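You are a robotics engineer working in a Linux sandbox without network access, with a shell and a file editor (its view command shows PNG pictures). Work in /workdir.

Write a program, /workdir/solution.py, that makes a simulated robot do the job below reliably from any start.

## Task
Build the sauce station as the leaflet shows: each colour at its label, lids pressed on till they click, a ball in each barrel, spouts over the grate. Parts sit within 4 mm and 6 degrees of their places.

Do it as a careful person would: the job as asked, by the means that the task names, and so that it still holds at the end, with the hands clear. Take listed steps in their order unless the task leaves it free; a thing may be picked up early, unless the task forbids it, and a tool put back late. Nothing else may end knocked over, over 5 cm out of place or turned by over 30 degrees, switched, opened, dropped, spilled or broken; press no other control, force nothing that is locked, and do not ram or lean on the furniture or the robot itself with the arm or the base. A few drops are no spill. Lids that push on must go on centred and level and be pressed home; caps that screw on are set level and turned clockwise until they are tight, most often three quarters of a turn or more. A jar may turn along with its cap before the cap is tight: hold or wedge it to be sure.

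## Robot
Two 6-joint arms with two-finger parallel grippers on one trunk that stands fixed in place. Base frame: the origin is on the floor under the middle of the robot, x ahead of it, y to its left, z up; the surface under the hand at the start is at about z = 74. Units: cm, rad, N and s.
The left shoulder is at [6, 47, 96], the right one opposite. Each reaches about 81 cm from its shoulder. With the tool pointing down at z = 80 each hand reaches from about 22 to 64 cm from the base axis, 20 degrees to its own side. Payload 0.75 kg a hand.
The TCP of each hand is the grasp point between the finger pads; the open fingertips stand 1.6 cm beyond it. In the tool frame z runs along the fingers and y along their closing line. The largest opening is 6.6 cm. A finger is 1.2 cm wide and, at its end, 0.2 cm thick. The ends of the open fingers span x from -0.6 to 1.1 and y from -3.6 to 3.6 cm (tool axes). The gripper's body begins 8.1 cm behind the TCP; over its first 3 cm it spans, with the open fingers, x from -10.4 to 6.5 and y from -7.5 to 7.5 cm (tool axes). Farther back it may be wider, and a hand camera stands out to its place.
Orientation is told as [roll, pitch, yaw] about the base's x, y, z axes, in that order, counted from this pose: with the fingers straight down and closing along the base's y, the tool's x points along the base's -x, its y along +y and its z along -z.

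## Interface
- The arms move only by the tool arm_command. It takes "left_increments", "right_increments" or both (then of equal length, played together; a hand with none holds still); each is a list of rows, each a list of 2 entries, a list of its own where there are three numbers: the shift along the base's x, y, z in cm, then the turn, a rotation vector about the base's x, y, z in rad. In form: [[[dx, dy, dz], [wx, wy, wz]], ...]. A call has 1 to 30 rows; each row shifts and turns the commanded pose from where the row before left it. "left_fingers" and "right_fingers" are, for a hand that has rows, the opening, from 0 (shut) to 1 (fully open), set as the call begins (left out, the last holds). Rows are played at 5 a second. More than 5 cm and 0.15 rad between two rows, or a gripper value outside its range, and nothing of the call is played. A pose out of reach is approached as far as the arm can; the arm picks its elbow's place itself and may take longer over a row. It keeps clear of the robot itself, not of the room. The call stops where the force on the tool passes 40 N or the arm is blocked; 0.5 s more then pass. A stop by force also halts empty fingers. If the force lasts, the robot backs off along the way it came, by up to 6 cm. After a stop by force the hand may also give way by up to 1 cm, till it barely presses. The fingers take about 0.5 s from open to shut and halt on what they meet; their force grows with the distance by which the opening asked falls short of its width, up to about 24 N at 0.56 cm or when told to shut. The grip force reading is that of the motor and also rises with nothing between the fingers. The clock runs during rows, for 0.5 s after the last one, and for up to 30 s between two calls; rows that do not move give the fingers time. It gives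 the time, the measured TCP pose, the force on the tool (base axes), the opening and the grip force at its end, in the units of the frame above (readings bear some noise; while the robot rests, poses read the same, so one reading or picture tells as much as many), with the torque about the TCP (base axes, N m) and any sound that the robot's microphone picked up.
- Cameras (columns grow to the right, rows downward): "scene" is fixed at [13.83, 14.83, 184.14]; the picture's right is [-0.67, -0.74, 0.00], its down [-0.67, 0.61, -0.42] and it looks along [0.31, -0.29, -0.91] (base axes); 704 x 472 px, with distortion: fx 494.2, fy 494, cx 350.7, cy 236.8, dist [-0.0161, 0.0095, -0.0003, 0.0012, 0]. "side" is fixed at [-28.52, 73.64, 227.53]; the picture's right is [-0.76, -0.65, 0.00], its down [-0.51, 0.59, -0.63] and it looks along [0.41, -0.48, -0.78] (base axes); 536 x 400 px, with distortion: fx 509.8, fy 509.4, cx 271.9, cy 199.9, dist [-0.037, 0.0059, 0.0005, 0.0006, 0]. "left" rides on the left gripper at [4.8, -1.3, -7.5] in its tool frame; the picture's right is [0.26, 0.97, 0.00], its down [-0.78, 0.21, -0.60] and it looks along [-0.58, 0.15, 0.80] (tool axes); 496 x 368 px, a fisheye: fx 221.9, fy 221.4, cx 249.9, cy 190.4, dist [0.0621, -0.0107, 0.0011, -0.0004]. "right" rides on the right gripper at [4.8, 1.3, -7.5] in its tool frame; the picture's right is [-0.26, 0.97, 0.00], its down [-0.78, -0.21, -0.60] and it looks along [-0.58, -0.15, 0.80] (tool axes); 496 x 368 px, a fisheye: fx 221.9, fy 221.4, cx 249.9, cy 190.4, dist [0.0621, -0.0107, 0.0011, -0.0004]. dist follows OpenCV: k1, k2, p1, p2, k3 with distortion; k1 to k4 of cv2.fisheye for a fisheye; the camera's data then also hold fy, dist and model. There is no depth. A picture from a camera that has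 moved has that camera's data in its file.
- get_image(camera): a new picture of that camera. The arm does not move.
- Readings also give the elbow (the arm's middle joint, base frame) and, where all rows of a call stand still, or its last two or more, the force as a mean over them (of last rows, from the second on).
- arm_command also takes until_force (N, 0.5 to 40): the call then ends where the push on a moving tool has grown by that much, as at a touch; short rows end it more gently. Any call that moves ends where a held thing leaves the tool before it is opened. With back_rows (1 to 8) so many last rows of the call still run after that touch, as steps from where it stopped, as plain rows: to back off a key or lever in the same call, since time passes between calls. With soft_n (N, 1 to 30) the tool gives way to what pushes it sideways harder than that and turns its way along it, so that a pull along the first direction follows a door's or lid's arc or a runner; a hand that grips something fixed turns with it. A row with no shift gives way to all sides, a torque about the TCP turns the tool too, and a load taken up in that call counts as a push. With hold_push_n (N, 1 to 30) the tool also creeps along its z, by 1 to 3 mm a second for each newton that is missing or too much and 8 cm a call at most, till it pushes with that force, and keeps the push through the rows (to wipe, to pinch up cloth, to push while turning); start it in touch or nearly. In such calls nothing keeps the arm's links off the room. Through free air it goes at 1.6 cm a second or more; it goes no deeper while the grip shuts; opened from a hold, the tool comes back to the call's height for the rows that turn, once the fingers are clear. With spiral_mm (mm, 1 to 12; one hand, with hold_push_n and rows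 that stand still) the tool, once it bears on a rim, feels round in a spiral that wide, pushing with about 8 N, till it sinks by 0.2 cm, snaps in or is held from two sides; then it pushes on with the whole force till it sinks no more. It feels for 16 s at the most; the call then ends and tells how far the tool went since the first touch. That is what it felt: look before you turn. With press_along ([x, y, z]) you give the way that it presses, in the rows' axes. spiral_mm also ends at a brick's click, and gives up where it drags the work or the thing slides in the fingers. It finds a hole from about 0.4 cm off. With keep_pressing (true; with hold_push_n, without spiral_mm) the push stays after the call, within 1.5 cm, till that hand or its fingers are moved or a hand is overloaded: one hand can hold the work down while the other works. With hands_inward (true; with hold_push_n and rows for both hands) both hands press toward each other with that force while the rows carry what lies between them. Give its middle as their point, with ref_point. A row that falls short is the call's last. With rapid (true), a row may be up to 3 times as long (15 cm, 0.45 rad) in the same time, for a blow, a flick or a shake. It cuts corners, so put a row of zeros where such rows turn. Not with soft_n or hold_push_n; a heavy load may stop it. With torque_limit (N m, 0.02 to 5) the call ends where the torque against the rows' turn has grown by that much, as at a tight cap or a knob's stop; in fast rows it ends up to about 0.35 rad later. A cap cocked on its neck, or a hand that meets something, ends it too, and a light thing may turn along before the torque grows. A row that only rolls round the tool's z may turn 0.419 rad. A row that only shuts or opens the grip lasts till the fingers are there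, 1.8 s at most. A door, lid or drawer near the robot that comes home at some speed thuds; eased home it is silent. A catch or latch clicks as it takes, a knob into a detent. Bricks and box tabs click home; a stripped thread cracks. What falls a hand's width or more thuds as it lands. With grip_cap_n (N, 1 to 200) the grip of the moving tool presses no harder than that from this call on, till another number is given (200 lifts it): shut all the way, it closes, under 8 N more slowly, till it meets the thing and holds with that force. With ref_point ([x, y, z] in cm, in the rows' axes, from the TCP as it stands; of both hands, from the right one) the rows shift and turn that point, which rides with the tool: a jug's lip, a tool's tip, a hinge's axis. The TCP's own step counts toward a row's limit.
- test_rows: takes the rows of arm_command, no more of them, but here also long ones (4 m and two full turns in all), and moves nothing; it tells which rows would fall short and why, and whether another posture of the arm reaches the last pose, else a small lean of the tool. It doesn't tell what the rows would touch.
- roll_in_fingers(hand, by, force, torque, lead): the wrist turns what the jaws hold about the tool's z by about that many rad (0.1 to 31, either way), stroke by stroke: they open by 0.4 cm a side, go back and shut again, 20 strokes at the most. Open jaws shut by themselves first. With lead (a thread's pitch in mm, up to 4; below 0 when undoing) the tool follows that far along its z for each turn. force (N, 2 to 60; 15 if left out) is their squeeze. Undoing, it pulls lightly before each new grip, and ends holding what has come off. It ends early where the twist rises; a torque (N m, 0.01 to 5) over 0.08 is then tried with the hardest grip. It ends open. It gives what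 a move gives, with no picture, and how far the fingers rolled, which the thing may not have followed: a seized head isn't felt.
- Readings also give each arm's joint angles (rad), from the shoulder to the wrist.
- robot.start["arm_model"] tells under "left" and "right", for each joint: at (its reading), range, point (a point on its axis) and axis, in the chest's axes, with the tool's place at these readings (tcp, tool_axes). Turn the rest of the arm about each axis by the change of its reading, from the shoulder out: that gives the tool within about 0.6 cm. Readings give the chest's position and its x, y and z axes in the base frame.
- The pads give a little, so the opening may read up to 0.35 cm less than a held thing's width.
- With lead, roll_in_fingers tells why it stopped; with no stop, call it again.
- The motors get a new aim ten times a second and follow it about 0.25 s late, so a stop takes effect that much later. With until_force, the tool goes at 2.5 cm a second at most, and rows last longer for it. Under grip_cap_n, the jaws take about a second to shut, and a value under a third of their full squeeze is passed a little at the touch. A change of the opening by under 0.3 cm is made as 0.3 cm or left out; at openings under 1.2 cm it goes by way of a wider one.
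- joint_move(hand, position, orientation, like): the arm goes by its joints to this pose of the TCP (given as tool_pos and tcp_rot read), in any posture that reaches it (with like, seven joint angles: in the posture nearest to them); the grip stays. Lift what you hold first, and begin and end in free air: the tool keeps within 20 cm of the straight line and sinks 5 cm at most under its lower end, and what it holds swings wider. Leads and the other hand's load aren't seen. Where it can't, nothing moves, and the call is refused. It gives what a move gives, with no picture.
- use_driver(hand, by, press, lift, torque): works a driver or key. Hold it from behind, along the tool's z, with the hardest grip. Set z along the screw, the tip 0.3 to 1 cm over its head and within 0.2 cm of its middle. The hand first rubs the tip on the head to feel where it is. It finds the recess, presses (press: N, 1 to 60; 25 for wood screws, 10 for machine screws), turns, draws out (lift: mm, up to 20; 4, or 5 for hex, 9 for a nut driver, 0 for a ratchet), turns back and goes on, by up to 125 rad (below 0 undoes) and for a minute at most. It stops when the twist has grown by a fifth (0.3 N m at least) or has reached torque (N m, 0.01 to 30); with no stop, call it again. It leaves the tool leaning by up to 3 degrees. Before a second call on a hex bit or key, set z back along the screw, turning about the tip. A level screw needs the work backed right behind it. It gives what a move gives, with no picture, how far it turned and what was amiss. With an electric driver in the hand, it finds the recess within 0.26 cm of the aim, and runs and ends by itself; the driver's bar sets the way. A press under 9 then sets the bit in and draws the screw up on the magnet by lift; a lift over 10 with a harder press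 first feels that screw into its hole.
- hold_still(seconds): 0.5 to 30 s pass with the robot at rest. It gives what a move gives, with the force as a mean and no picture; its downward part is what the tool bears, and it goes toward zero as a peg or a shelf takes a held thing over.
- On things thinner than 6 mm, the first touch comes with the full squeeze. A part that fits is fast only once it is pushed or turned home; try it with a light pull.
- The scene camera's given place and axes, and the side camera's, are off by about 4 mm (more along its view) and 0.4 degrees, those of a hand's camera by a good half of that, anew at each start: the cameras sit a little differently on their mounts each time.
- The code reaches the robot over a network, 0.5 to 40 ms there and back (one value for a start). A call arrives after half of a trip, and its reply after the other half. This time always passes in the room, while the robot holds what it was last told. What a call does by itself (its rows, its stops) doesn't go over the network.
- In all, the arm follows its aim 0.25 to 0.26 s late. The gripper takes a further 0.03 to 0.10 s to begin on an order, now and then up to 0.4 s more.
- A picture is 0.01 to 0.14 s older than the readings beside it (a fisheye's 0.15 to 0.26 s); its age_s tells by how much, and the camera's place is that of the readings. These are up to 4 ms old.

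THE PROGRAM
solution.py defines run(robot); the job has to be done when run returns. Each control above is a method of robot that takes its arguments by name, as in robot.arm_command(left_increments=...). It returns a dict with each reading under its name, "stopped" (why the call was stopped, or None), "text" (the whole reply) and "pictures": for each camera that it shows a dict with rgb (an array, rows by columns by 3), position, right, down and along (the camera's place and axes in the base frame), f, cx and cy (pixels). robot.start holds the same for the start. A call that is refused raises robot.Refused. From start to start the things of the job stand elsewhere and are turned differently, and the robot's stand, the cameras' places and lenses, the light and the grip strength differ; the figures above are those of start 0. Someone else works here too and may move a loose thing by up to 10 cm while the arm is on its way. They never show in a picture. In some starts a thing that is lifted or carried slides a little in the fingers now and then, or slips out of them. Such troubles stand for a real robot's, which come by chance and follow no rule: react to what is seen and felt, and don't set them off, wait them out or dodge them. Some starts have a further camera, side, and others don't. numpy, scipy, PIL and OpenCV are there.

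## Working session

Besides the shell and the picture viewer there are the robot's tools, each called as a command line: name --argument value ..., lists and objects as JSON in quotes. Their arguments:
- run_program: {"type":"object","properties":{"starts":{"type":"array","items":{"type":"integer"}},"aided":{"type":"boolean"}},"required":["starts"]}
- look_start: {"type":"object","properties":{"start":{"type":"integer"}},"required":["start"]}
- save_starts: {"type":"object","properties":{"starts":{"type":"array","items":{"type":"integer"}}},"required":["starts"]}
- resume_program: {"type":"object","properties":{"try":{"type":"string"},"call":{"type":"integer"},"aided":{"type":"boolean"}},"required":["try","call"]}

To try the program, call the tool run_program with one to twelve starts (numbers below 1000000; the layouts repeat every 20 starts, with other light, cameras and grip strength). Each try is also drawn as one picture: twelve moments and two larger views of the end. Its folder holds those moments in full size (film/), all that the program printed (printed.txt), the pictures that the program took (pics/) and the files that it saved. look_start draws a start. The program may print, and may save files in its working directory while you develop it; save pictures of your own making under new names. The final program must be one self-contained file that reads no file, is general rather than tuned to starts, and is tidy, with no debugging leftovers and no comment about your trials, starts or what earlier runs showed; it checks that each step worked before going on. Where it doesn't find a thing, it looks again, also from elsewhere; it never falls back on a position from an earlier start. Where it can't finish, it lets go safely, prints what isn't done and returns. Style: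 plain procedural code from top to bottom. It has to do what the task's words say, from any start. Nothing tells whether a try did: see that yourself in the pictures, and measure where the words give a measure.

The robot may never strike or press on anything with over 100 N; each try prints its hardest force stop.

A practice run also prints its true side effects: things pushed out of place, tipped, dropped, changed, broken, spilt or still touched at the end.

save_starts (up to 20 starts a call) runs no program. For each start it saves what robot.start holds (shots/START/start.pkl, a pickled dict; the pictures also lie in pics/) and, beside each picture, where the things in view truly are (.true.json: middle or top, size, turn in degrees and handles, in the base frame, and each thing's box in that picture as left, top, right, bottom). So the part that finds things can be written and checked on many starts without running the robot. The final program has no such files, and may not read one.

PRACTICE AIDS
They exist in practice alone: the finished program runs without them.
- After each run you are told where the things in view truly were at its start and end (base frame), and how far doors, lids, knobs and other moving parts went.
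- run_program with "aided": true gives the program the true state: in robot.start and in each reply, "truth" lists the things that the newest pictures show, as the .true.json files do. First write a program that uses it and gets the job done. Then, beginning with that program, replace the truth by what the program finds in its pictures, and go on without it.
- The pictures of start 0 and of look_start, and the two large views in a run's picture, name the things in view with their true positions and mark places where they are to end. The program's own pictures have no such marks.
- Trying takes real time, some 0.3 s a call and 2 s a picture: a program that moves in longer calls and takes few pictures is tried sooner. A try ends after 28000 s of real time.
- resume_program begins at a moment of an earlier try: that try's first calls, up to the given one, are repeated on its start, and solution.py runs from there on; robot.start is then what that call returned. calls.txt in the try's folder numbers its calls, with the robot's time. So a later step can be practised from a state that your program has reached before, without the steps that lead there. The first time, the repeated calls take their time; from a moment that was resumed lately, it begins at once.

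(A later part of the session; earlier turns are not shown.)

run_program --starts '[272,273,274,275,276,277,278,279,282,283,285,289]'

```text
start 272: the program ran to its end; ended at 1381 s after 772 calls; force stops 0; side effects: none; picture: runs/034_start272/film.png
truly, at the start (base frame, cm): sauce station middle [45.9, -3.9, 77.3], turned -93.0 degrees; brown sauce jar middle [57.7, 19.0, 79.4], turned -87.0 degrees; pump barrel middle [45.4, -24.0, 80.4], turned -93.0 degrees; valve ball middle [38.0, 33.7, 75.2], turned -87.0 degrees; pump spring middle [37.8, -24.1, 76.6], turned -93.0 degrees; brown plunger middle [55.2, -37.8, 79.1], turned -93.0 degrees; yellow sauce jar middle [56.8, 36.4, 79.4], turned -87.0 degrees; pump barrel middle [45.0, -30.6, 80.4], turned -93.0 degrees; valve ball middle [38.3, 26.7, 75.2], turned -87.0 degrees; pump spring middle [37.5, -30.5, 76.6], turned -93.0 degrees; yellow plunger middle [56.0, -24.7, 79.1], turned -93.0 degrees; red sauce jar middle [57.3, 27.7, 79.4], turned -87.0 degrees; pump barrel middle [44.6, -37.2, 80.4], turned -93.0 degrees; valve ball middle [38.7, 19.8, 75.2], turned -87.0 degrees; pump spring middle [37.1, -36.9, 76.6], turned -93.0 degrees; red plunger middle [55.6, -31.2, 79.1], turned -93.0 degrees
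truly, at the end (base frame, cm): sauce station middle [40.8, -2.3, 77.3], turned -80.0 degrees; brown sauce jar middle [42.5, 6.7, 80.2], turned -110.0 degrees; pump barrel middle [42.5, 6.8, 82.5], turned -101.0 degrees; valve ball middle [42.5, 6.8, 78.5], turned -119.0 degrees; pump spring middle [42.5, 6.8, 89.0], turned -125.0 degrees; brown plunger middle [39.5, 6.2, 88.5], turned -79.0 degrees; yellow sauce jar middle [44.0, -1.8, 80.2], turned -129.0 degrees; pump barrel middle [44.0, -1.7, 82.4], turned -71.0 degrees; valve ball middle [44.0, -1.8, 78.4], turned -97.0 degrees; pump spring middle [44.0, -1.7, 88.9], turned -117.0 degrees; yellow plunger middle [41.0, -2.2, 88.4], turned -81.0 degrees; red sauce jar middle [45.4, -10.2, 80.2], turned -69.0 degrees; pump barrel middle [45.5, -10.2, 82.4], turned -69.0 degrees; valve ball middle [45.5, -10.1, 78.4], turned -110.0 degrees; pump spring middle [45.4, -10.2, 88.9], turned -70.0 degrees; red plunger middle [42.4, -10.7, 88.4], turned -80.0 degrees
The sauce station is built.

start 273: the program ran to its end; ended at 1642 s after 888 calls; force stops 1, the hardest at 40 N; side effects: none; picture: runs/034_start273/film.png
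truly, at the start (base frame, cm): sauce station middle [42.3, -17.1, 77.3], turned 167.0 degrees; brown sauce jar middle [50.5, 6.8, 79.4], turned -90.0 degrees; pump barrel middle [35.4, -36.2, 80.4], turned -86.0 degrees; valve ball middle [31.4, 22.4, 75.2], turned -90.0 degrees; pump spring middle [27.9, -37.3, 76.6], turned -86.0 degrees; brown plunger middle [47.0, -48.6, 79.1], turned -86.0 degrees; yellow sauce jar middle [50.4, 24.2, 79.4], turned -90.0 degrees; pump barrel middle [35.9, -42.8, 80.4], turned -86.0 degrees; valve ball middle [31.5, 15.4, 75.2], turned -90.0 degrees; pump spring middle [28.4, -43.7, 76.6], turned -86.0 degrees; yellow plunger middle [46.0, -35.4, 79.1], turned -86.0 degrees; red sauce jar middle [50.5, 15.5, 79.4], turned -90.0 degrees; pump barrel middle [36.4, -49.4, 80.4], turned -86.0 degrees; valve ball middle [31.5, 8.4, 75.2], turned -90.0 degrees; pump spring middle [28.9, -50.1, 76.6], turned -86.0 degrees; red plunger middle [46.5, -42.0, 79.1], turned -86.0 degrees
truly, at the end (base frame, cm): sauce station middle [38.4, -10.1, 77.3], turned -10.0 degrees; brown sauce jar middle [30.5, -5.5, 80.2], turned -120.0 degrees; pump barrel middle [39.0, -6.9, 82.4], turned -59.0 degrees; valve ball middle [30.5, -5.5, 78.4], turned -109.0 degrees; pump spring middle [47.5, -8.5, 88.9], turned -77.0 degrees; brown plunger middle [30.0, -8.4, 88.4], turned -10.0 degrees; yellow sauce jar middle [39.0, -6.9, 80.2], turned -121.0 degrees; pump barrel middle [30.5, -5.5, 82.4], turned -29.0 degrees; pump spring middle [30.5, -5.6, 88.9], turned -31.0 degrees; yellow plunger middle [38.5, -9.9, 88.3], turned -10.0 degrees; red sauce jar middle [47.4, -8.4, 80.2], turned -71.0 degrees; pump barrel middle [47.5, -8.4, 82.4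], turned -39.0 degrees; pump spring middle [39.0, -6.9, 88.8], turned -26.0 degrees; red plunger middle [46.9, -11.4, 88.4], turned -11.0 degrees; drip grate middle [37.6, -14.7, 76.1], turned -10.0 degrees; brown pump lid middle [30.5, -5.5, 85.4], turned 60.0 degrees
The sauce station is built.

start 274: the program ran to its end; ended at 1401 s after 810 calls; force stops 0; side effects: none; picture: runs/034_start274/film.png
truly, at the start (base frame, cm): sauce station middle [49.7, -3.6, 77.3], turned 37.0 degrees; brown sauce jar middle [53.8, 17.5, 79.4], turned -90.0 degrees; pump barrel middle [39.7, -26.1, 80.4], turned -92.0 degrees; valve ball middle [34.8, 33.2, 75.2], turned -90.0 degrees; pump spring middle [32.2, -26.4, 76.6], turned -92.0 degrees; brown plunger middle [50.0, -39.6, 79.1], turned -92.0 degrees; yellow sauce jar middle [53.8, 34.9, 79.4], turned -90.0 degrees; pump barrel middle [39.5, -32.7, 80.4], turned -92.0 degrees; valve ball middle [34.8, 26.2, 75.2], turned -90.0 degrees; pump spring middle [32.0, -32.8, 76.6], turned -92.0 degrees; yellow plunger middle [50.4, -26.4, 79.1], turned -92.0 degrees; red sauce jar middle [53.8, 26.2, 79.4], turned -90.0 degrees; pump barrel middle [39.3, -39.3, 80.4], turned -92.0 degrees; valve ball middle [34.8, 19.2, 75.2], turned -90.0 degrees; pump spring middle [31.8, -39.2, 76.6], turned -92.0 degrees; red plunger middle [50.2, -33.0, 79.1], turned -92.0 degrees
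truly, at the end (base frame, cm): sauce station middle [41.5, -0.9, 77.3], turned -11.0 degrees; brown sauce jar middle [33.7, 3.9, 80.2], turned -110.0 degrees; pump barrel middle [42.1, 2.2, 82.4], turned -91.0 degrees; pump spring middle [50.7, 0.6, 88.9], turned -127.0 degrees; brown plunger middle [33.1, 1.1, 88.4], turned -12.0 degrees; yellow sauce jar middle [42.1, 2.3, 80.2], turned -130.0 degrees; pump barrel middle [50.7, 0.6, 82.4], turned -103.0 degrees; pump spring middle [42.0, 2.2, 88.9], turned -119.0 degrees; yellow plunger middle [41.5, -0.7, 88.4], turned -11.0 degrees; red sauce jar middle [50.6, 0.6, 80.2], turned -72.0 degrees; pump barrel middle [33.7, 4.0, 82.4], turned -51.0 degrees; pump spring middle [33.7, 4.1, 88.9], turned -92.0 degrees; red plunger middle [50.1, -2.4, 88.4], turned -12.0 degrees; drip grate middle [40.5, -5.5, 76.1], turned -11.0 degrees; brown pump lid middle [33.7, 3.9, 85.4], turned 168.0 degrees; yellow pump lid middle [42.1, 2.3, 85.4], turned 90.0 degrees
The sauce station is built.

start 275: the program ran to its end; ended at 1490 s after 822 calls; force stops 0; side effects: none; picture: runs/034_start275/film.png
truly, at the start (base frame, cm): sauce station middle [50.1, -3.6, 77.3], turned 161.0 degrees; brown sauce jar middle [57.6, 17.4, 79.4], turned -86.0 degrees; pump barrel middle [43.9, -25.6, 80.4], turned -92.0 degrees; valve ball middle [37.5, 31.5, 75.2], turned -86.0 degrees; pump spring middle [36.4, -25.9, 76.6], turned -92.0 degrees; brown plunger middle [54.0, -39.2, 79.1], turned -92.0 degrees; yellow sauce jar middle [56.3, 34.7, 79.4], turned -86.0 degrees; pump barrel middle [43.6, -32.2, 80.4], turned -92.0 degrees; valve ball middle [38.0, 24.6, 75.2], turned -86.0 degrees;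 pump spring middle [36.1, -32.2, 76.6], turned -92.0 degrees; yellow plunger middle [54.5, -26.0, 79.1], turned -92.0 degrees; red sauce jar middle [56.9, 26.0, 79.4], turned -86.0 degrees; pump barrel middle [43.4, -38.8, 80.4], turned -92.0 degrees; valve ball middle [38.5, 17.6, 75.2], turned -86.0 degrees; pump spring middle [35.9, -38.6, 76.6], turned -92.0 degrees; red plunger middle [54.2, -32.6, 79.1], turned -92.0 degrees
truly, at the end (base frame, cm): sauce station middle [38.7, -3.6, 77.3], turned -87.0 degrees; brown sauce jar middle [41.4, 5.1, 80.2], turned -106.0 degrees; pump barrel middle [41.8, -3.3, 82.4], turned -66.0 degrees; valve ball middle [41.3, 5.0, 78.4], turned -107.0 degrees; pump spring middle [41.4, 5.2, 88.9], turned -113.0 degrees; brown plunger middle [38.4, 4.9, 88.4], turned -86.0 degrees; yellow sauce jar middle [41.8, -3.4, 80.2], turned -126.0 degrees; pump barrel middle [41.4, 5.1, 82.4], turned -86.0 degrees; valve ball middle [41.8, -3.4, 78.4], turned -103.0 degrees; pump spring middle [41.8, -3.3, 88.9], turned -73.0 degrees; yellow plunger middle [38.8, -3.4, 88.4], turned -87.0 degrees; red sauce jar middle [42.3, -12.0, 80.2], turned -75.0 degrees; pump barrel middle [42.3, -11.9, 82.4], turned -66.0 degrees; valve ball middle [42.4, -11.9, 78.4], turned -107.0 degrees; pump spring middle [42.3, -11.9, 88.9], turned -62.0 degrees; red plunger middle [39.2, -12.1, 88.4], turned -87.0 degrees
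The sauce station is built.

start 276: the program ran to its end; ended at 1468 s after 799 calls; force stops 0; side effects: none; picture: runs/034_start276/film.png
truly, at the start (base frame, cm): sauce station middle [51.6, 2.5, 77.3], turned 178.0 degrees; brown sauce jar middle [55.0, 18.2, 79.4], turned -88.0 degrees; pump barrel middle [45.5, -24.2, 80.4], turned -91.0 degrees; valve ball middle [35.4, 33.2, 75.2], turned -88.0 degrees; pump spring middle [38.0, -24.5, 76.6], turned -91.0 degrees; brown plunger middle [55.9, -37.6, 79.1], turned -91.0 degrees; yellow sauce jar middle [54.3, 35.5, 79.4], turned -88.0 degrees; pump barrel middle [45.4, -30.8, 80.4], turned -91.0 degrees; valve ball middle [35.7, 26.2, 75.2], turned -88.0 degrees; pump spring middle [37.9, -30.9, 76.6], turned -91.0 degrees; yellow plunger middle [56.1, -24.4, 79.1], turned -91.0 degrees; red sauce jar middle [54.6, 26.9, 79.4], turned -88.0 degrees; pump barrel middle [42.6, -38.5, 80.4], turned -174.0 degrees; valve ball middle [35.9, 19.2, 75.2], turned -88.0 degrees; pump spring middle [37.8, -37.3, 76.6], turned -91.0 degrees; red plunger middle [56.0, -31.0, 79.1], turned -91.0 degrees
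truly, at the end (base frame, cm): sauce station middle [38.4, -2.1, 77.3], turned -84.0 degrees; brown sauce jar middle [40.7, 6.7, 80.2], turned -105.0 degrees; pump barrel middle [41.7, -1.8, 82.5], turned -66.0 degrees; pump spring middle [40.7, 6.8, 88.9], turned -116.0 degrees; brown plunger middle [37.7, 6.5, 88.4], turned -83.0 degrees; yellow sauce jar middle [41.6, -1.8, 80.2], turned -136.0 degrees; pump barrel middle [40.8, 6.8, 82.4], turned -96.0 degrees; pump spring middle [41.8, -1.8, 89.0], turned -94.0 degrees; yellow plunger middle [38.6, -2.1, 88.5], turned -84.0 degrees; red sauce jar middle [42.4, -10.4, 80.2], turned -75.0 degrees; pump barrel middle [42.5, -10.5, 82.4], turned -139.0 degrees; pump spring middle [42.5, -10.5, 88.9], turned -69.0 degrees; red plunger middle [39.4, -10.8, 88.4], turned -84.0 degrees; drip grate middle [33.7, -2.6, 76.1], turned 96.0 degrees; brown pump lid middle [40.7, 6.7, 85.4], turned -104.0 degrees; yellow pump lid middle [41.6, -1.8, 85.5], turned 94.0 degrees
The sauce station is built.

start 277: the program ran to its end; ended at 1425 s after 789 calls; force stops 0; side effects: none; picture: runs/034_start277/film.png
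truly, at the start (base frame, cm): sauce station middle [49.6, -2.9, 77.3], turned 14.0 degrees; brown sauce jar middle [54.0, 17.8, 79.4], turned -91.0 degrees; pump barrel middle [42.3, -22.7, 80.4], turned -89.0 degrees; valve ball middle [35.3, 33.9, 75.2], turned -91.0 degrees; pump spring middle [34.8, -23.4, 76.6], turned -89.0 degrees; brown plunger middle [53.2, -35.7, 79.1], turned -89.0 degrees; yellow sauce jar middle [54.4, 35.2, 79.4], turned -91.0 degrees; pump barrel middle [42.4, -29.3, 80.4], turned -89.0 degrees; valve ball middle [35.2, 26.9, 75.2], turned -91.0 degrees; pump spring middle [34.9, -29.8, 76.6], turned -89.0 degrees; yellow plunger middle [52.9, -22.5, 79.1], turned -89.0 degrees; red sauce jar middle [54.2, 26.5, 79.4], turned -91.0 degrees; pump barrel middle [42.5, -35.9, 80.4], turned -89.0 degrees; valve ball middle [35.1, 19.9, 75.2], turned -91.0 degrees; pump spring middle [35.0, -36.2, 76.6], turned -89.0 degrees; red plunger middle [53.0, -29.1, 79.1], turned -89.0 degrees
truly, at the end (base frame, cm): sauce station middle [45.0, -3.7, 77.3], turned -4.0 degrees; brown sauce jar middle [36.7, 0.0, 80.2], turned -112.0 degrees; pump barrel middle [45.3, -0.6, 82.4], turned -72.0 degrees; valve ball middle [53.8, -1.1, 78.4], turned -159.0 degrees; pump spring middle [53.9, -1.0, 88.9], turned -125.0 degrees; brown plunger middle [36.6, -3.0, 88.4], turned -4.0 degrees; yellow sauce jar middle [45.3, -0.6, 80.2], turned -134.0 degrees; pump barrel middle [53.9, -1.0, 82.4], turned -33.0 degrees; pump spring middle [45.4, -0.6, 88.9], turned -129.0 degrees; yellow plunger middle [45.1, -3.6, 88.4], turned -4.0 degrees; red sauce jar middle [53.9, -1.1, 80.2], turned -64.0 degrees; pump barrel middle [36.7, -0.1, 82.4], turned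 -52.0 degrees; valve ball middle [45.4, -0.6, 78.4], turned -104.0 degrees; pump spring middle [36.8, -0.1, 88.9], turned -51.0 degrees; red plunger middle [53.7, -4.1, 88.4], turned -4.0 degrees; drip grate middle [44.8, -8.4, 76.1], turned -4.0 degrees
The sauce station is built.

start 278: the program ran to its end; ended at 1313 s after 725 calls; force stops 0; side effects: none; picture: runs/034_start278/film.png
truly, at the start (base frame, cm): sauce station middle [45.2, -7.6, 77.3], turned 12.0 degrees; brown sauce jar middle [48.8, 12.5, 79.4], turned -90.0 degrees; pump barrel middle [38.5, -30.1, 80.4], turned -95.0 degrees; valve ball middle [29.8, 28.2, 75.2], turned -90.0 degrees; pump spring middle [31.0, -30.0, 76.6], turned -95.0 degrees; brown plunger middle [48.0, -44.1, 79.1], turned -95.0 degrees; yellow sauce jar middle [48.8, 29.9, 79.4], turned -90.0 degrees; pump barrel middle [38.0, -36.7, 80.4], turned -95.0 degrees; valve ball middle [29.8, 21.2, 75.2], turned -90.0 degrees; pump spring middle [30.5, -36.4, 76.6], turned -95.0 degrees; yellow plunger middle [49.1, -30.9, 79.1], turned -95.0 degrees; red sauce jar middle [48.8, 21.2, 79.4], turned -90.0 degrees; pump barrel middle [37.5, -43.3, 80.4], turned -95.0 degrees; valve ball middle [29.8, 14.2, 75.2], turned -90.0 degrees; pump spring middle [30.0, -42.8, 76.6], turned -95.0 degrees; red plunger middle [48.6, -37.5, 79.1], turned -95.0 degrees
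truly, at the end (base frame, cm): sauce station middle [43.3, -3.9, 77.3], turned -6.0 degrees; brown sauce jar middle [35.0, 0.2, 80.2], turned -106.0 degrees; pump barrel middle [43.6, -0.8, 82.4], turned -77.0 degrees; valve ball middle [35.2, 0.2, 78.4], turned -98.0 degrees; pump spring middle [52.3, -1.7, 88.9], turned -138.0 degrees; brown plunger middle [34.9, -2.8, 88.4], turned -5.0 degrees; yellow sauce jar middle [43.6, -0.8, 80.2], turned -125.0 degrees; pump barrel middle [52.2, -1.7, 82.4], turned -104.0 degrees; valve ball middle [52.2, -1.8, 78.4], turned -95.0 degrees; pump spring middle [43.6, -0.8, 88.8], turned -119.0 degrees; yellow plunger middle [43.3, -3.8, 88.3], turned -6.0 degrees; red sauce jar middle [52.2, -1.6, 80.2], turned -66.0 degrees; pump barrel middle [35.1, 0.2, 82.4], turned -37.0 degrees; valve ball middle [43.6, -0.9, 78.4], turned -90.0 degrees; pump spring middle [35.2, 0.2, 88.9], turned -44.0 degrees; red plunger middle [51.9, -4.8, 88.4], turned -6.0 degrees
The sauce station is built.

start 279: the program ran to its end; ended at 1464 s after 818 calls; force stops 0; side effects: none; picture: runs/034_start279/film.png
truly, at the start (base frame, cm): sauce station middle [55.5, -3.9, 77.3], turned -44.0 degrees; brown sauce jar middle [58.8, 17.5, 79.4], turned -90.0 degrees; pump barrel middle [47.7, -25.0, 80.4], turned -87.0 degrees; valve ball middle [39.8, 33.2, 75.2], turned -90.0 degrees; pump spring middle [40.2, -25.9, 76.6], turned -87.0 degrees; brown plunger middle [59.0, -37.6, 79.1], turned -87.0 degrees; yellow sauce jar middle [58.8, 34.9, 79.4], turned -90.0 degrees; pump barrel middle [48.0, -31.6, 80.4], turned -87.0 degrees; valve ball middle [39.8, 26.2, 75.2], turned -90.0 degrees; pump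 spring middle [40.6, -32.3, 76.6], turned -87.0 degrees; yellow plunger middle [58.3, -24.4, 79.1], turned -87.0 degrees; red sauce jar middle [58.8, 26.2, 79.4], turned -90.0 degrees; pump barrel middle [48.4, -38.2, 80.4], turned -87.0 degrees; valve ball middle [39.8, 19.2, 75.2], turned -90.0 degrees; pump spring middle [40.9, -38.7, 76.6], turned -87.0 degrees; red plunger middle [58.6, -31.0, 79.1], turned -87.0 degrees
truly, at the end (base frame, cm): sauce station middle [46.8, -5.5, 77.3], turned -3.0 degrees; brown sauce jar middle [38.5, -1.9, 80.2], turned -113.0 degrees; pump barrel middle [55.7, -2.8, 82.4], turned -42.0 degrees; valve ball middle [38.6, -1.8, 78.4], turned -120.0 degrees; pump spring middle [55.7, -2.8, 88.9], turned -121.0 degrees; brown plunger middle [38.5, -5.0, 88.4], turned -3.0 degrees; yellow sauce jar middle [47.0, -2.3, 80.2], turned -130.0 degrees; pump barrel middle [47.1, -2.3, 82.4], turned -73.0 degrees; valve ball middle [47.0, -2.3, 78.4], turned -115.0 degrees; pump spring middle [47.0, -2.3, 88.9], turned -110.0 degrees; yellow plunger middle [46.8, -5.3, 88.4], turned -3.0 degrees; red sauce jar middle [55.7, -2.8, 80.2], turned -63.0 degrees; pump barrel middle [38.6, -1.9, 82.4], turned -45.0 degrees; valve ball middle [55.7, -2.8, 78.4], turned -94.0 degrees; pump spring middle [38.7, -1.8, 88.9], turned -50.0 degrees; red plunger middle [55.6, -5.9, 88.4], turned -2.0 degrees
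The sauce station is built.

start 282: the program ran to its end; ended at 1446 s after 788 calls; force stops 0; side effects: none; picture: runs/034_start282/film.png
truly, at the start (base frame, cm): sauce station middle [54.0, -8.5, 77.3], turned -150.0 degrees; brown sauce jar middle [58.8, 12.5, 79.4], turned -90.0 degrees; pump barrel middle [49.0, -27.3, 80.4], turned -92.0 degrees; valve ball middle [39.8, 28.2, 75.2], turned -90.0 degrees; pump spring middle [41.5, -27.5, 76.6], turned -92.0 degrees; brown plunger middle [59.2, -40.8, 79.1], turned -92.0 degrees; yellow sauce jar middle [58.8, 29.9, 79.4], turned -90.0 degrees; pump barrel middle [48.8, -33.9, 80.4], turned -92.0 degrees; valve ball middle [39.8, 21.2, 75.2], turned -90.0 degrees; pump spring middle [41.3, -33.9, 76.6], turned -92.0 degrees; yellow plunger middle [59.6, -27.7, 79.1], turned -92.0 degrees; red sauce jar middle [58.8, 21.2, 79.4], turned -90.0 degrees; pump barrel middle [48.5, -40.5, 80.4], turned -92.0 degrees; valve ball middle [39.8, 14.2, 75.2], turned -90.0 degrees; pump spring middle [41.1, -40.3, 76.6], turned -92.0 degrees; red plunger middle [59.4, -34.2, 79.1], turned -92.0 degrees
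truly, at the end (base frame, cm): sauce station middle [41.1, -6.9, 77.3], turned -91.0 degrees; brown sauce jar middle [44.5, 1.7, 80.2], turned -110.0 degrees; pump barrel middle [44.1, -15.6, 82.4], turned -81.0 degrees; valve ball middle [44.6, 1.7, 78.4], turned -111.0 degrees; pump spring middle [44.7, 1.7, 88.9], turned -117.0 degrees; brown plunger middle [41.6, 1.7, 88.4], turned -91.0 degrees; yellow sauce jar middle [44.3, -7.0, 80.2], turned -139.0 degrees; pump barrel middle [44.6, 1.7, 82.4], turned -83.0 degrees; valve ball middle [44.3, -7.0, 78.4], turned -103.0 degrees; pump spring middle [44.3, -7.1, 88.9], turned -66.0 degrees; yellow plunger middle [41.2, -7.1, 88.4], turned -91.0 degrees; red sauce jar middle [44.2, -15.6, 80.2], turned -140.0 degrees; pump barrel middle [44.3, -7.0, 82.4], turned -52.0 degrees; valve ball middle [44.1, -15.6, 78.4], turned -131.0 degrees; pump spring middle [44.2, -15.7, 88.8], turned -63.0 degrees; red plunger middle [41.1, -15.6, 88.3], turned -92.0 degrees
The sauce station is built.

start 283: the program ran to its end; ended at 1576 s after 885 calls; force stops 1, the hardest at 40 N; side effects: none; picture: runs/034_start283/film.png
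truly, at the start (base frame, cm): sauce station middle [53.5, -4.0, 77.3], turned 84.0 degrees; brown sauce jar middle [60.5, 18.4, 79.4], turned -90.0 degrees; pump barrel middle [44.9, -24.5, 80.4], turned -90.0 degrees; valve ball middle [41.5, 34.1, 75.2], turned -90.0 degrees; pump spring middle [37.4, -25.0, 76.6], turned -90.0 degrees; brown plunger middle [55.6, -37.6, 79.1], turned -90.0 degrees; yellow sauce jar middle [60.5, 35.8, 79.4], turned -90.0 degrees; pump barrel middle [45.0, -31.1, 80.4], turned -90.0 degrees; valve ball middle [41.5, 27.1, 75.2], turned -90.0 degrees; pump spring middle [37.5, -31.4, 76.6], turned -90.0 degrees; yellow plunger middle [55.5, -24.4, 79.1], turned -90.0 degrees; red sauce jar middle [60.5, 27.1, 79.4], turned -90.0 degrees; pump barrel middle [45.0, -37.7, 80.4], turned -90.0 degrees; valve ball middle [41.5, 20.1, 75.2], turned -90.0 degrees; pump spring middle [37.5, -37.8, 76.6], turned -90.0 degrees; red plunger middle [55.6, -31.0, 79.1], turned -90.0 degrees
truly, at the end (base frame, cm): sauce station middle [45.3, -6.4, 77.3], turned -2.0 degrees; brown sauce jar middle [36.8, -2.9, 80.2], turned -122.0 degrees; pump barrel middle [45.4, -3.2, 82.4], turned -73.0 degrees; valve ball middle [36.8, -2.7, 78.4], turned -119.0 degrees; pump spring middle [53.8, -3.3, 88.9], turned -126.0 degrees; brown plunger middle [36.7, -5.9, 88.4], turned -3.0 degrees; yellow sauce jar middle [45.4, -3.3, 80.2], turned -133.0 degrees; pump barrel middle [53.9, -3.4, 82.4], turned -101.0 degrees; valve ball middle [45.3, -3.1, 78.4], turned -112.0 degrees; pump spring middle [45.4, -3.3, 88.9], turned -116.0 degrees; yellow plunger middle [45.3, -6.2, 88.4], turned -2.0 degrees; red sauce jar middle [53.9, -3.4, 80.2],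 turned -61.0 degrees; pump barrel middle [36.8, -2.8, 82.4], turned -43.0 degrees; valve ball middle [53.9, -3.4, 78.4], turned -99.0 degrees; pump spring middle [36.8, -2.8, 88.9], turned -52.0 degrees; red plunger middle [53.7, -6.4, 88.4], turned -3.0 degrees
The sauce station is built.

start 285: the program ran to its end; ended at 1380 s after 783 calls; force stops 0; side effects: none; picture: runs/034_start285/film.png
truly, at the start (base frame, cm): sauce station middle [57.2, -2.6, 77.3], turned -90.0 degrees; brown sauce jar middle [66.8, 18.2, 79.4], turned -89.0 degrees; pump barrel middle [55.0, -21.5, 80.4], turned -88.0 degrees; valve ball middle [47.5, 33.6, 75.2], turned -89.0 degrees; pump spring middle [47.6, -22.2, 76.6], turned -88.0 degrees; brown plunger middle [66.0, -34.4, 79.1], turned -88.0 degrees; yellow sauce jar middle [66.5, 35.6, 79.4], turned -89.0 degrees; pump barrel middle [55.2, -28.1, 80.4], turned -88.0 degrees; valve ball middle [47.7, 26.6, 75.2], turned -89.0 degrees; pump spring middle [47.7, -28.6, 76.6], turned -88.0 degrees; yellow plunger middle [65.7, -21.2, 79.1], turned -88.0 degrees; red sauce jar middle [66.7, 26.9, 79.4], turned -89.0 degrees; pump barrel middle [55.4, -34.7, 80.4], turned -88.0 degrees; valve ball middle [47.8, 19.6, 75.2], turned -89.0 degrees; pump spring middle [47.9, -35.0, 76.6], turned -88.0 degrees; red plunger middle [65.8, -27.8, 79.1], turned -88.0 degrees
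truly, at the end (base frame, cm): sauce station middle [47.2, -2.9, 77.3], turned -91.0 degrees; brown sauce jar middle [50.5, 5.7, 80.2], turned -80.0 degrees; pump barrel middle [50.3, -2.9, 82.4], turned -79.0 degrees; valve ball middle [50.5, 5.6, 78.4], turned -109.0 degrees; pump spring middle [50.6, 5.7, 88.9], turned -114.0 degrees; brown plunger middle [47.5, 5.7, 88.4], turned -90.0 degrees; yellow sauce jar middle [50.4, -2.9, 80.2], turned -128.0 degrees; pump barrel middle [50.6, 5.7, 82.4], turned -30.0 degrees; valve ball middle [50.3, -3.0, 78.4], turned -123.0 degrees; pump spring middle [50.3, -2.9, 88.9], turned -97.0 degrees; yellow plunger middle [47.2, -2.9, 88.4], turned -91.0 degrees; red sauce jar middle [50.3, -11.6, 80.2], turned -138.0 degrees; pump barrel middle [50.3, -11.6, 82.4], turned -64.0 degrees; valve ball middle [50.2, -11.5, 78.4], turned -115.0 degrees; pump spring middle [50.2, -11.6, 88.9], turned -68.0 degrees; red plunger middle [47.3, -11.5, 88.4], turned -91.0 degrees
The sauce station is built.

start 289: the program ran to its end; ended at 1578 s after 858 calls; force stops 1, the hardest at 40 N; side effects: none; picture: runs/034_start289/film.png
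truly, at the start (base frame, cm): sauce station middle [41.9, -14.2, 77.3], turned 166.0 degrees; brown sauce jar middle [51.0, 6.3, 79.4], turned -95.0 degrees; pump barrel middle [40.0, -33.1, 80.4], turned -90.0 degrees; valve ball middle [33.3, 23.5, 75.2], turned -95.0 degrees; pump spring middle [32.5, -33.6, 76.6], turned -90.0 degrees; brown plunger middle [50.6, -46.4, 79.1], turned -90.0 degrees; yellow sauce jar middle [52.4, 23.7, 79.4], turned -95.0 degrees; pump barrel middle [40.0, -39.7, 80.4], turned -90.0 degrees; valve ball middle [32.7, 16.5, 75.2], turned -95.0 degrees; pump spring middle [32.5, -40.0, 76.6], turned -90.0 degrees; yellow plunger middle [50.7, -33.2, 79.1], turned -90.0 degrees; red sauce jar middle [51.7, 15.0, 79.4], turned -95.0 degrees; pump barrel middle [36.9, -46.0, 80.4], turned -93.0 degrees; valve ball middle [32.2, 9.5, 75.2], turned -95.0 degrees; pump spring middle [32.4, -46.4, 76.6], turned -90.0 degrees; red plunger middle [50.6, -39.8, 79.1], turned -90.0 degrees
truly, at the end (base frame, cm): sauce station middle [42.5, -7.7, 77.3], turned -6.0 degrees; brown sauce jar middle [34.3, -3.6, 80.2], turned -105.0 degrees; pump barrel middle [34.3, -3.6, 82.4], turned -57.0 degrees; valve ball middle [42.9, -4.7, 78.4], turned -106.0 degrees; pump spring middle [51.4, -5.5, 89.0], turned -24.0 degrees; brown plunger middle [33.9, -6.6, 88.4], turned -6.0 degrees; yellow sauce jar middle [42.9, -4.6, 80.2], turned -115.0 degrees; pump barrel middle [51.4, -5.5, 82.5], turned -34.0 degrees; valve ball middle [51.3, -5.4, 78.5], turned -91.0 degrees; pump spring middle [42.9, -4.6, 88.9], turned -76.0 degrees; yellow plunger middle [42.6, -7.6, 88.4], turned -6.0 degrees; red sauce jar middle [51.4, -5.5, 80.2], turned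 -64.0 degrees; pump barrel middle [42.9, -4.6, 82.4], turned -38.0 degrees; valve ball middle [34.4, -3.6, 78.4], turned -110.0 degrees; pump spring middle [34.3, -3.5, 88.9], turned -35.0 degrees; red plunger middle [51.1, -8.4, 88.5], turned -6.0 degrees
The sauce station is built.
```

```bash
cd /workdir && cmp solution.py tmp/sol_034.py && echo same && ./py dev/ends.py 034; wc solution.py; cat dev/ends.py
```

```text
same
  2329  15028 117617 solution.py
import sys,cv2,numpy as np,glob
# ends.py RUN [cols]: last film frame of each start, cropped round the brightest blob (the station)
ims=[]
for d in sorted(glob.glob(f'runs/{sys.argv[1]}_start*')):
    im=cv2.imread(sorted(glob.glob(d+'/film/*.png'))[-1]); g=im.min(2).astype(np.float32)
    sat=(im.max(2).astype(np.float32)-g)
    hsv=cv2.cvtColor(im,cv2.COLOR_BGR2HSV)
    red=((hsv[...,0]<6)|(hsv[...,0]>172))&(hsv[...,1]>110)&(hsv[...,2]>70)
    s=cv2.GaussianBlur((g>np.percentile(g,99)).astype(np.float32),(0,0),16)*(cv2.GaussianBlur(red.astype(np.float32),(0,0),25)+1e-4)
    y,x=np.unravel_index(s.argmax(),s.shape); h=62; k=380/(2*h)
    c=cv2.warpAffine(im,np.array([[k,0,190-k*x],[0,k,190-k*y]],float),(380,380),flags=cv2.INTER_CUBIC)
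    cv2.putText(c,d.split('start')[-1],(4,18),0,.7,(0,255,255),2); ims.append(c)
c=int(sys.argv[2]) if len(sys.argv)>2 else 4
while len(ims)%c: ims.append(np.zeros_like(ims[0]))
cv2.imwrite('tmp/a.png',np.vstack([np.hstack(ims[i:i+c]) for i in range(0,len(ims),c)]))
```

View /workdir/tmp/a.png

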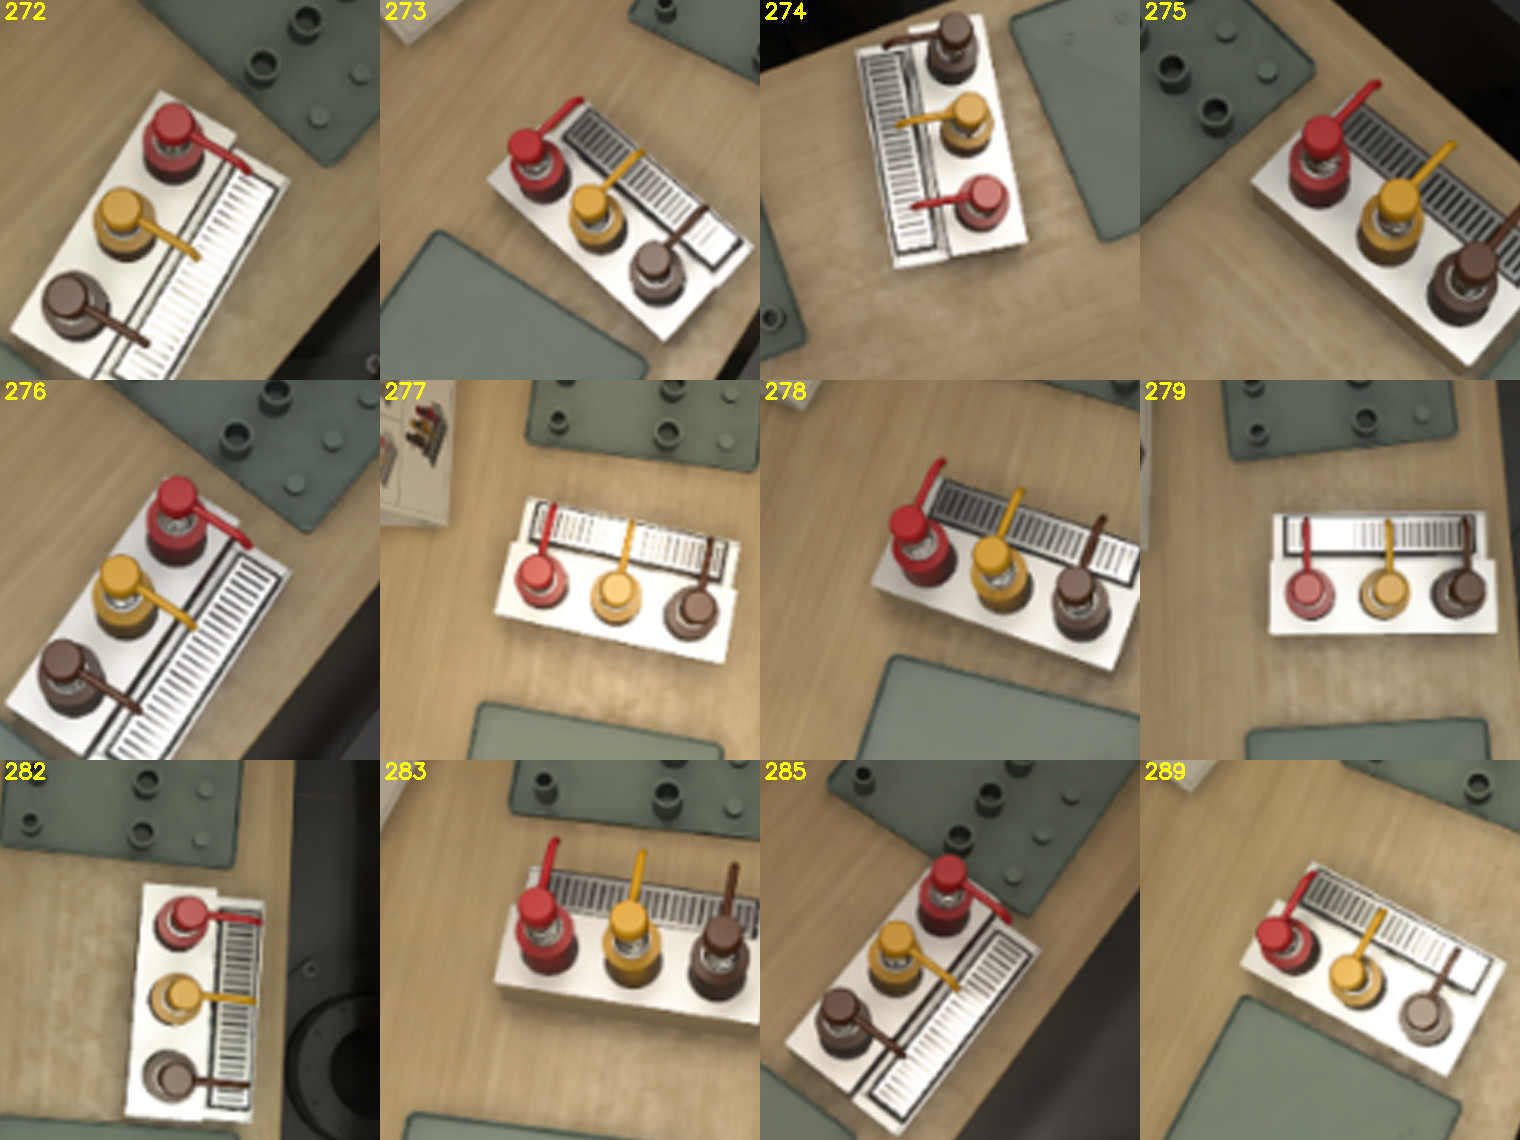

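```bash
cd /workdir && for s in 273 283 289; do echo == $s; cat runs/034_start$s/printed.txt | tail -5; wc -l runs/034_start$s/calls.txt; awk '{ if ($0 ~ /joint_move/ && prev ~ /joint_move/) print NR": "prev" | "$0; prev=$0 }' runs/034_start$s/calls.txt | head; done; head -20 runs/034_start273/calls.txt; ls runs/034_start273
```

```text
== 273
The sauce station is built.
888 runs/034_start273/calls.txt
48: 47 115.0 s joint_move | 48 115.8 s joint_move
64: 63 149.2 s joint_move | 64 150.0 s joint_move
== 283
The sauce station is built.
885 runs/034_start283/calls.txt
48: 47 116.3 s joint_move | 48 117.0 s joint_move
105: 104 235.4 s joint_move | 105 236.2 s joint_move
== 289
The sauce station is built.
858 runs/034_start289/calls.txt
104: 103 234.7 s joint_move | 104 235.4 s joint_move
1 0.8 s joint_move
2 7.4 s arm_command
3 12.5 s arm_command
4 13.3 s joint_move
5 17.0 s arm_command
6 17.1 s get_image
7 25.7 s arm_command
8 25.8 s get_image
9 30.9 s arm_command
10 31.0 s get_image
11 38.2 s arm_command
12 40.0 s arm_command
13 42.1 s arm_command
14 42.1 s get_image
15 47.4 s arm_command
16 47.5 s get_image
17 53.1 s arm_command
18 59.2 s arm_command
19 59.2 s get_image
20 61.1 s arm_command
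calls.txt
film
film.png
pics
printed.txt
solution.py
```

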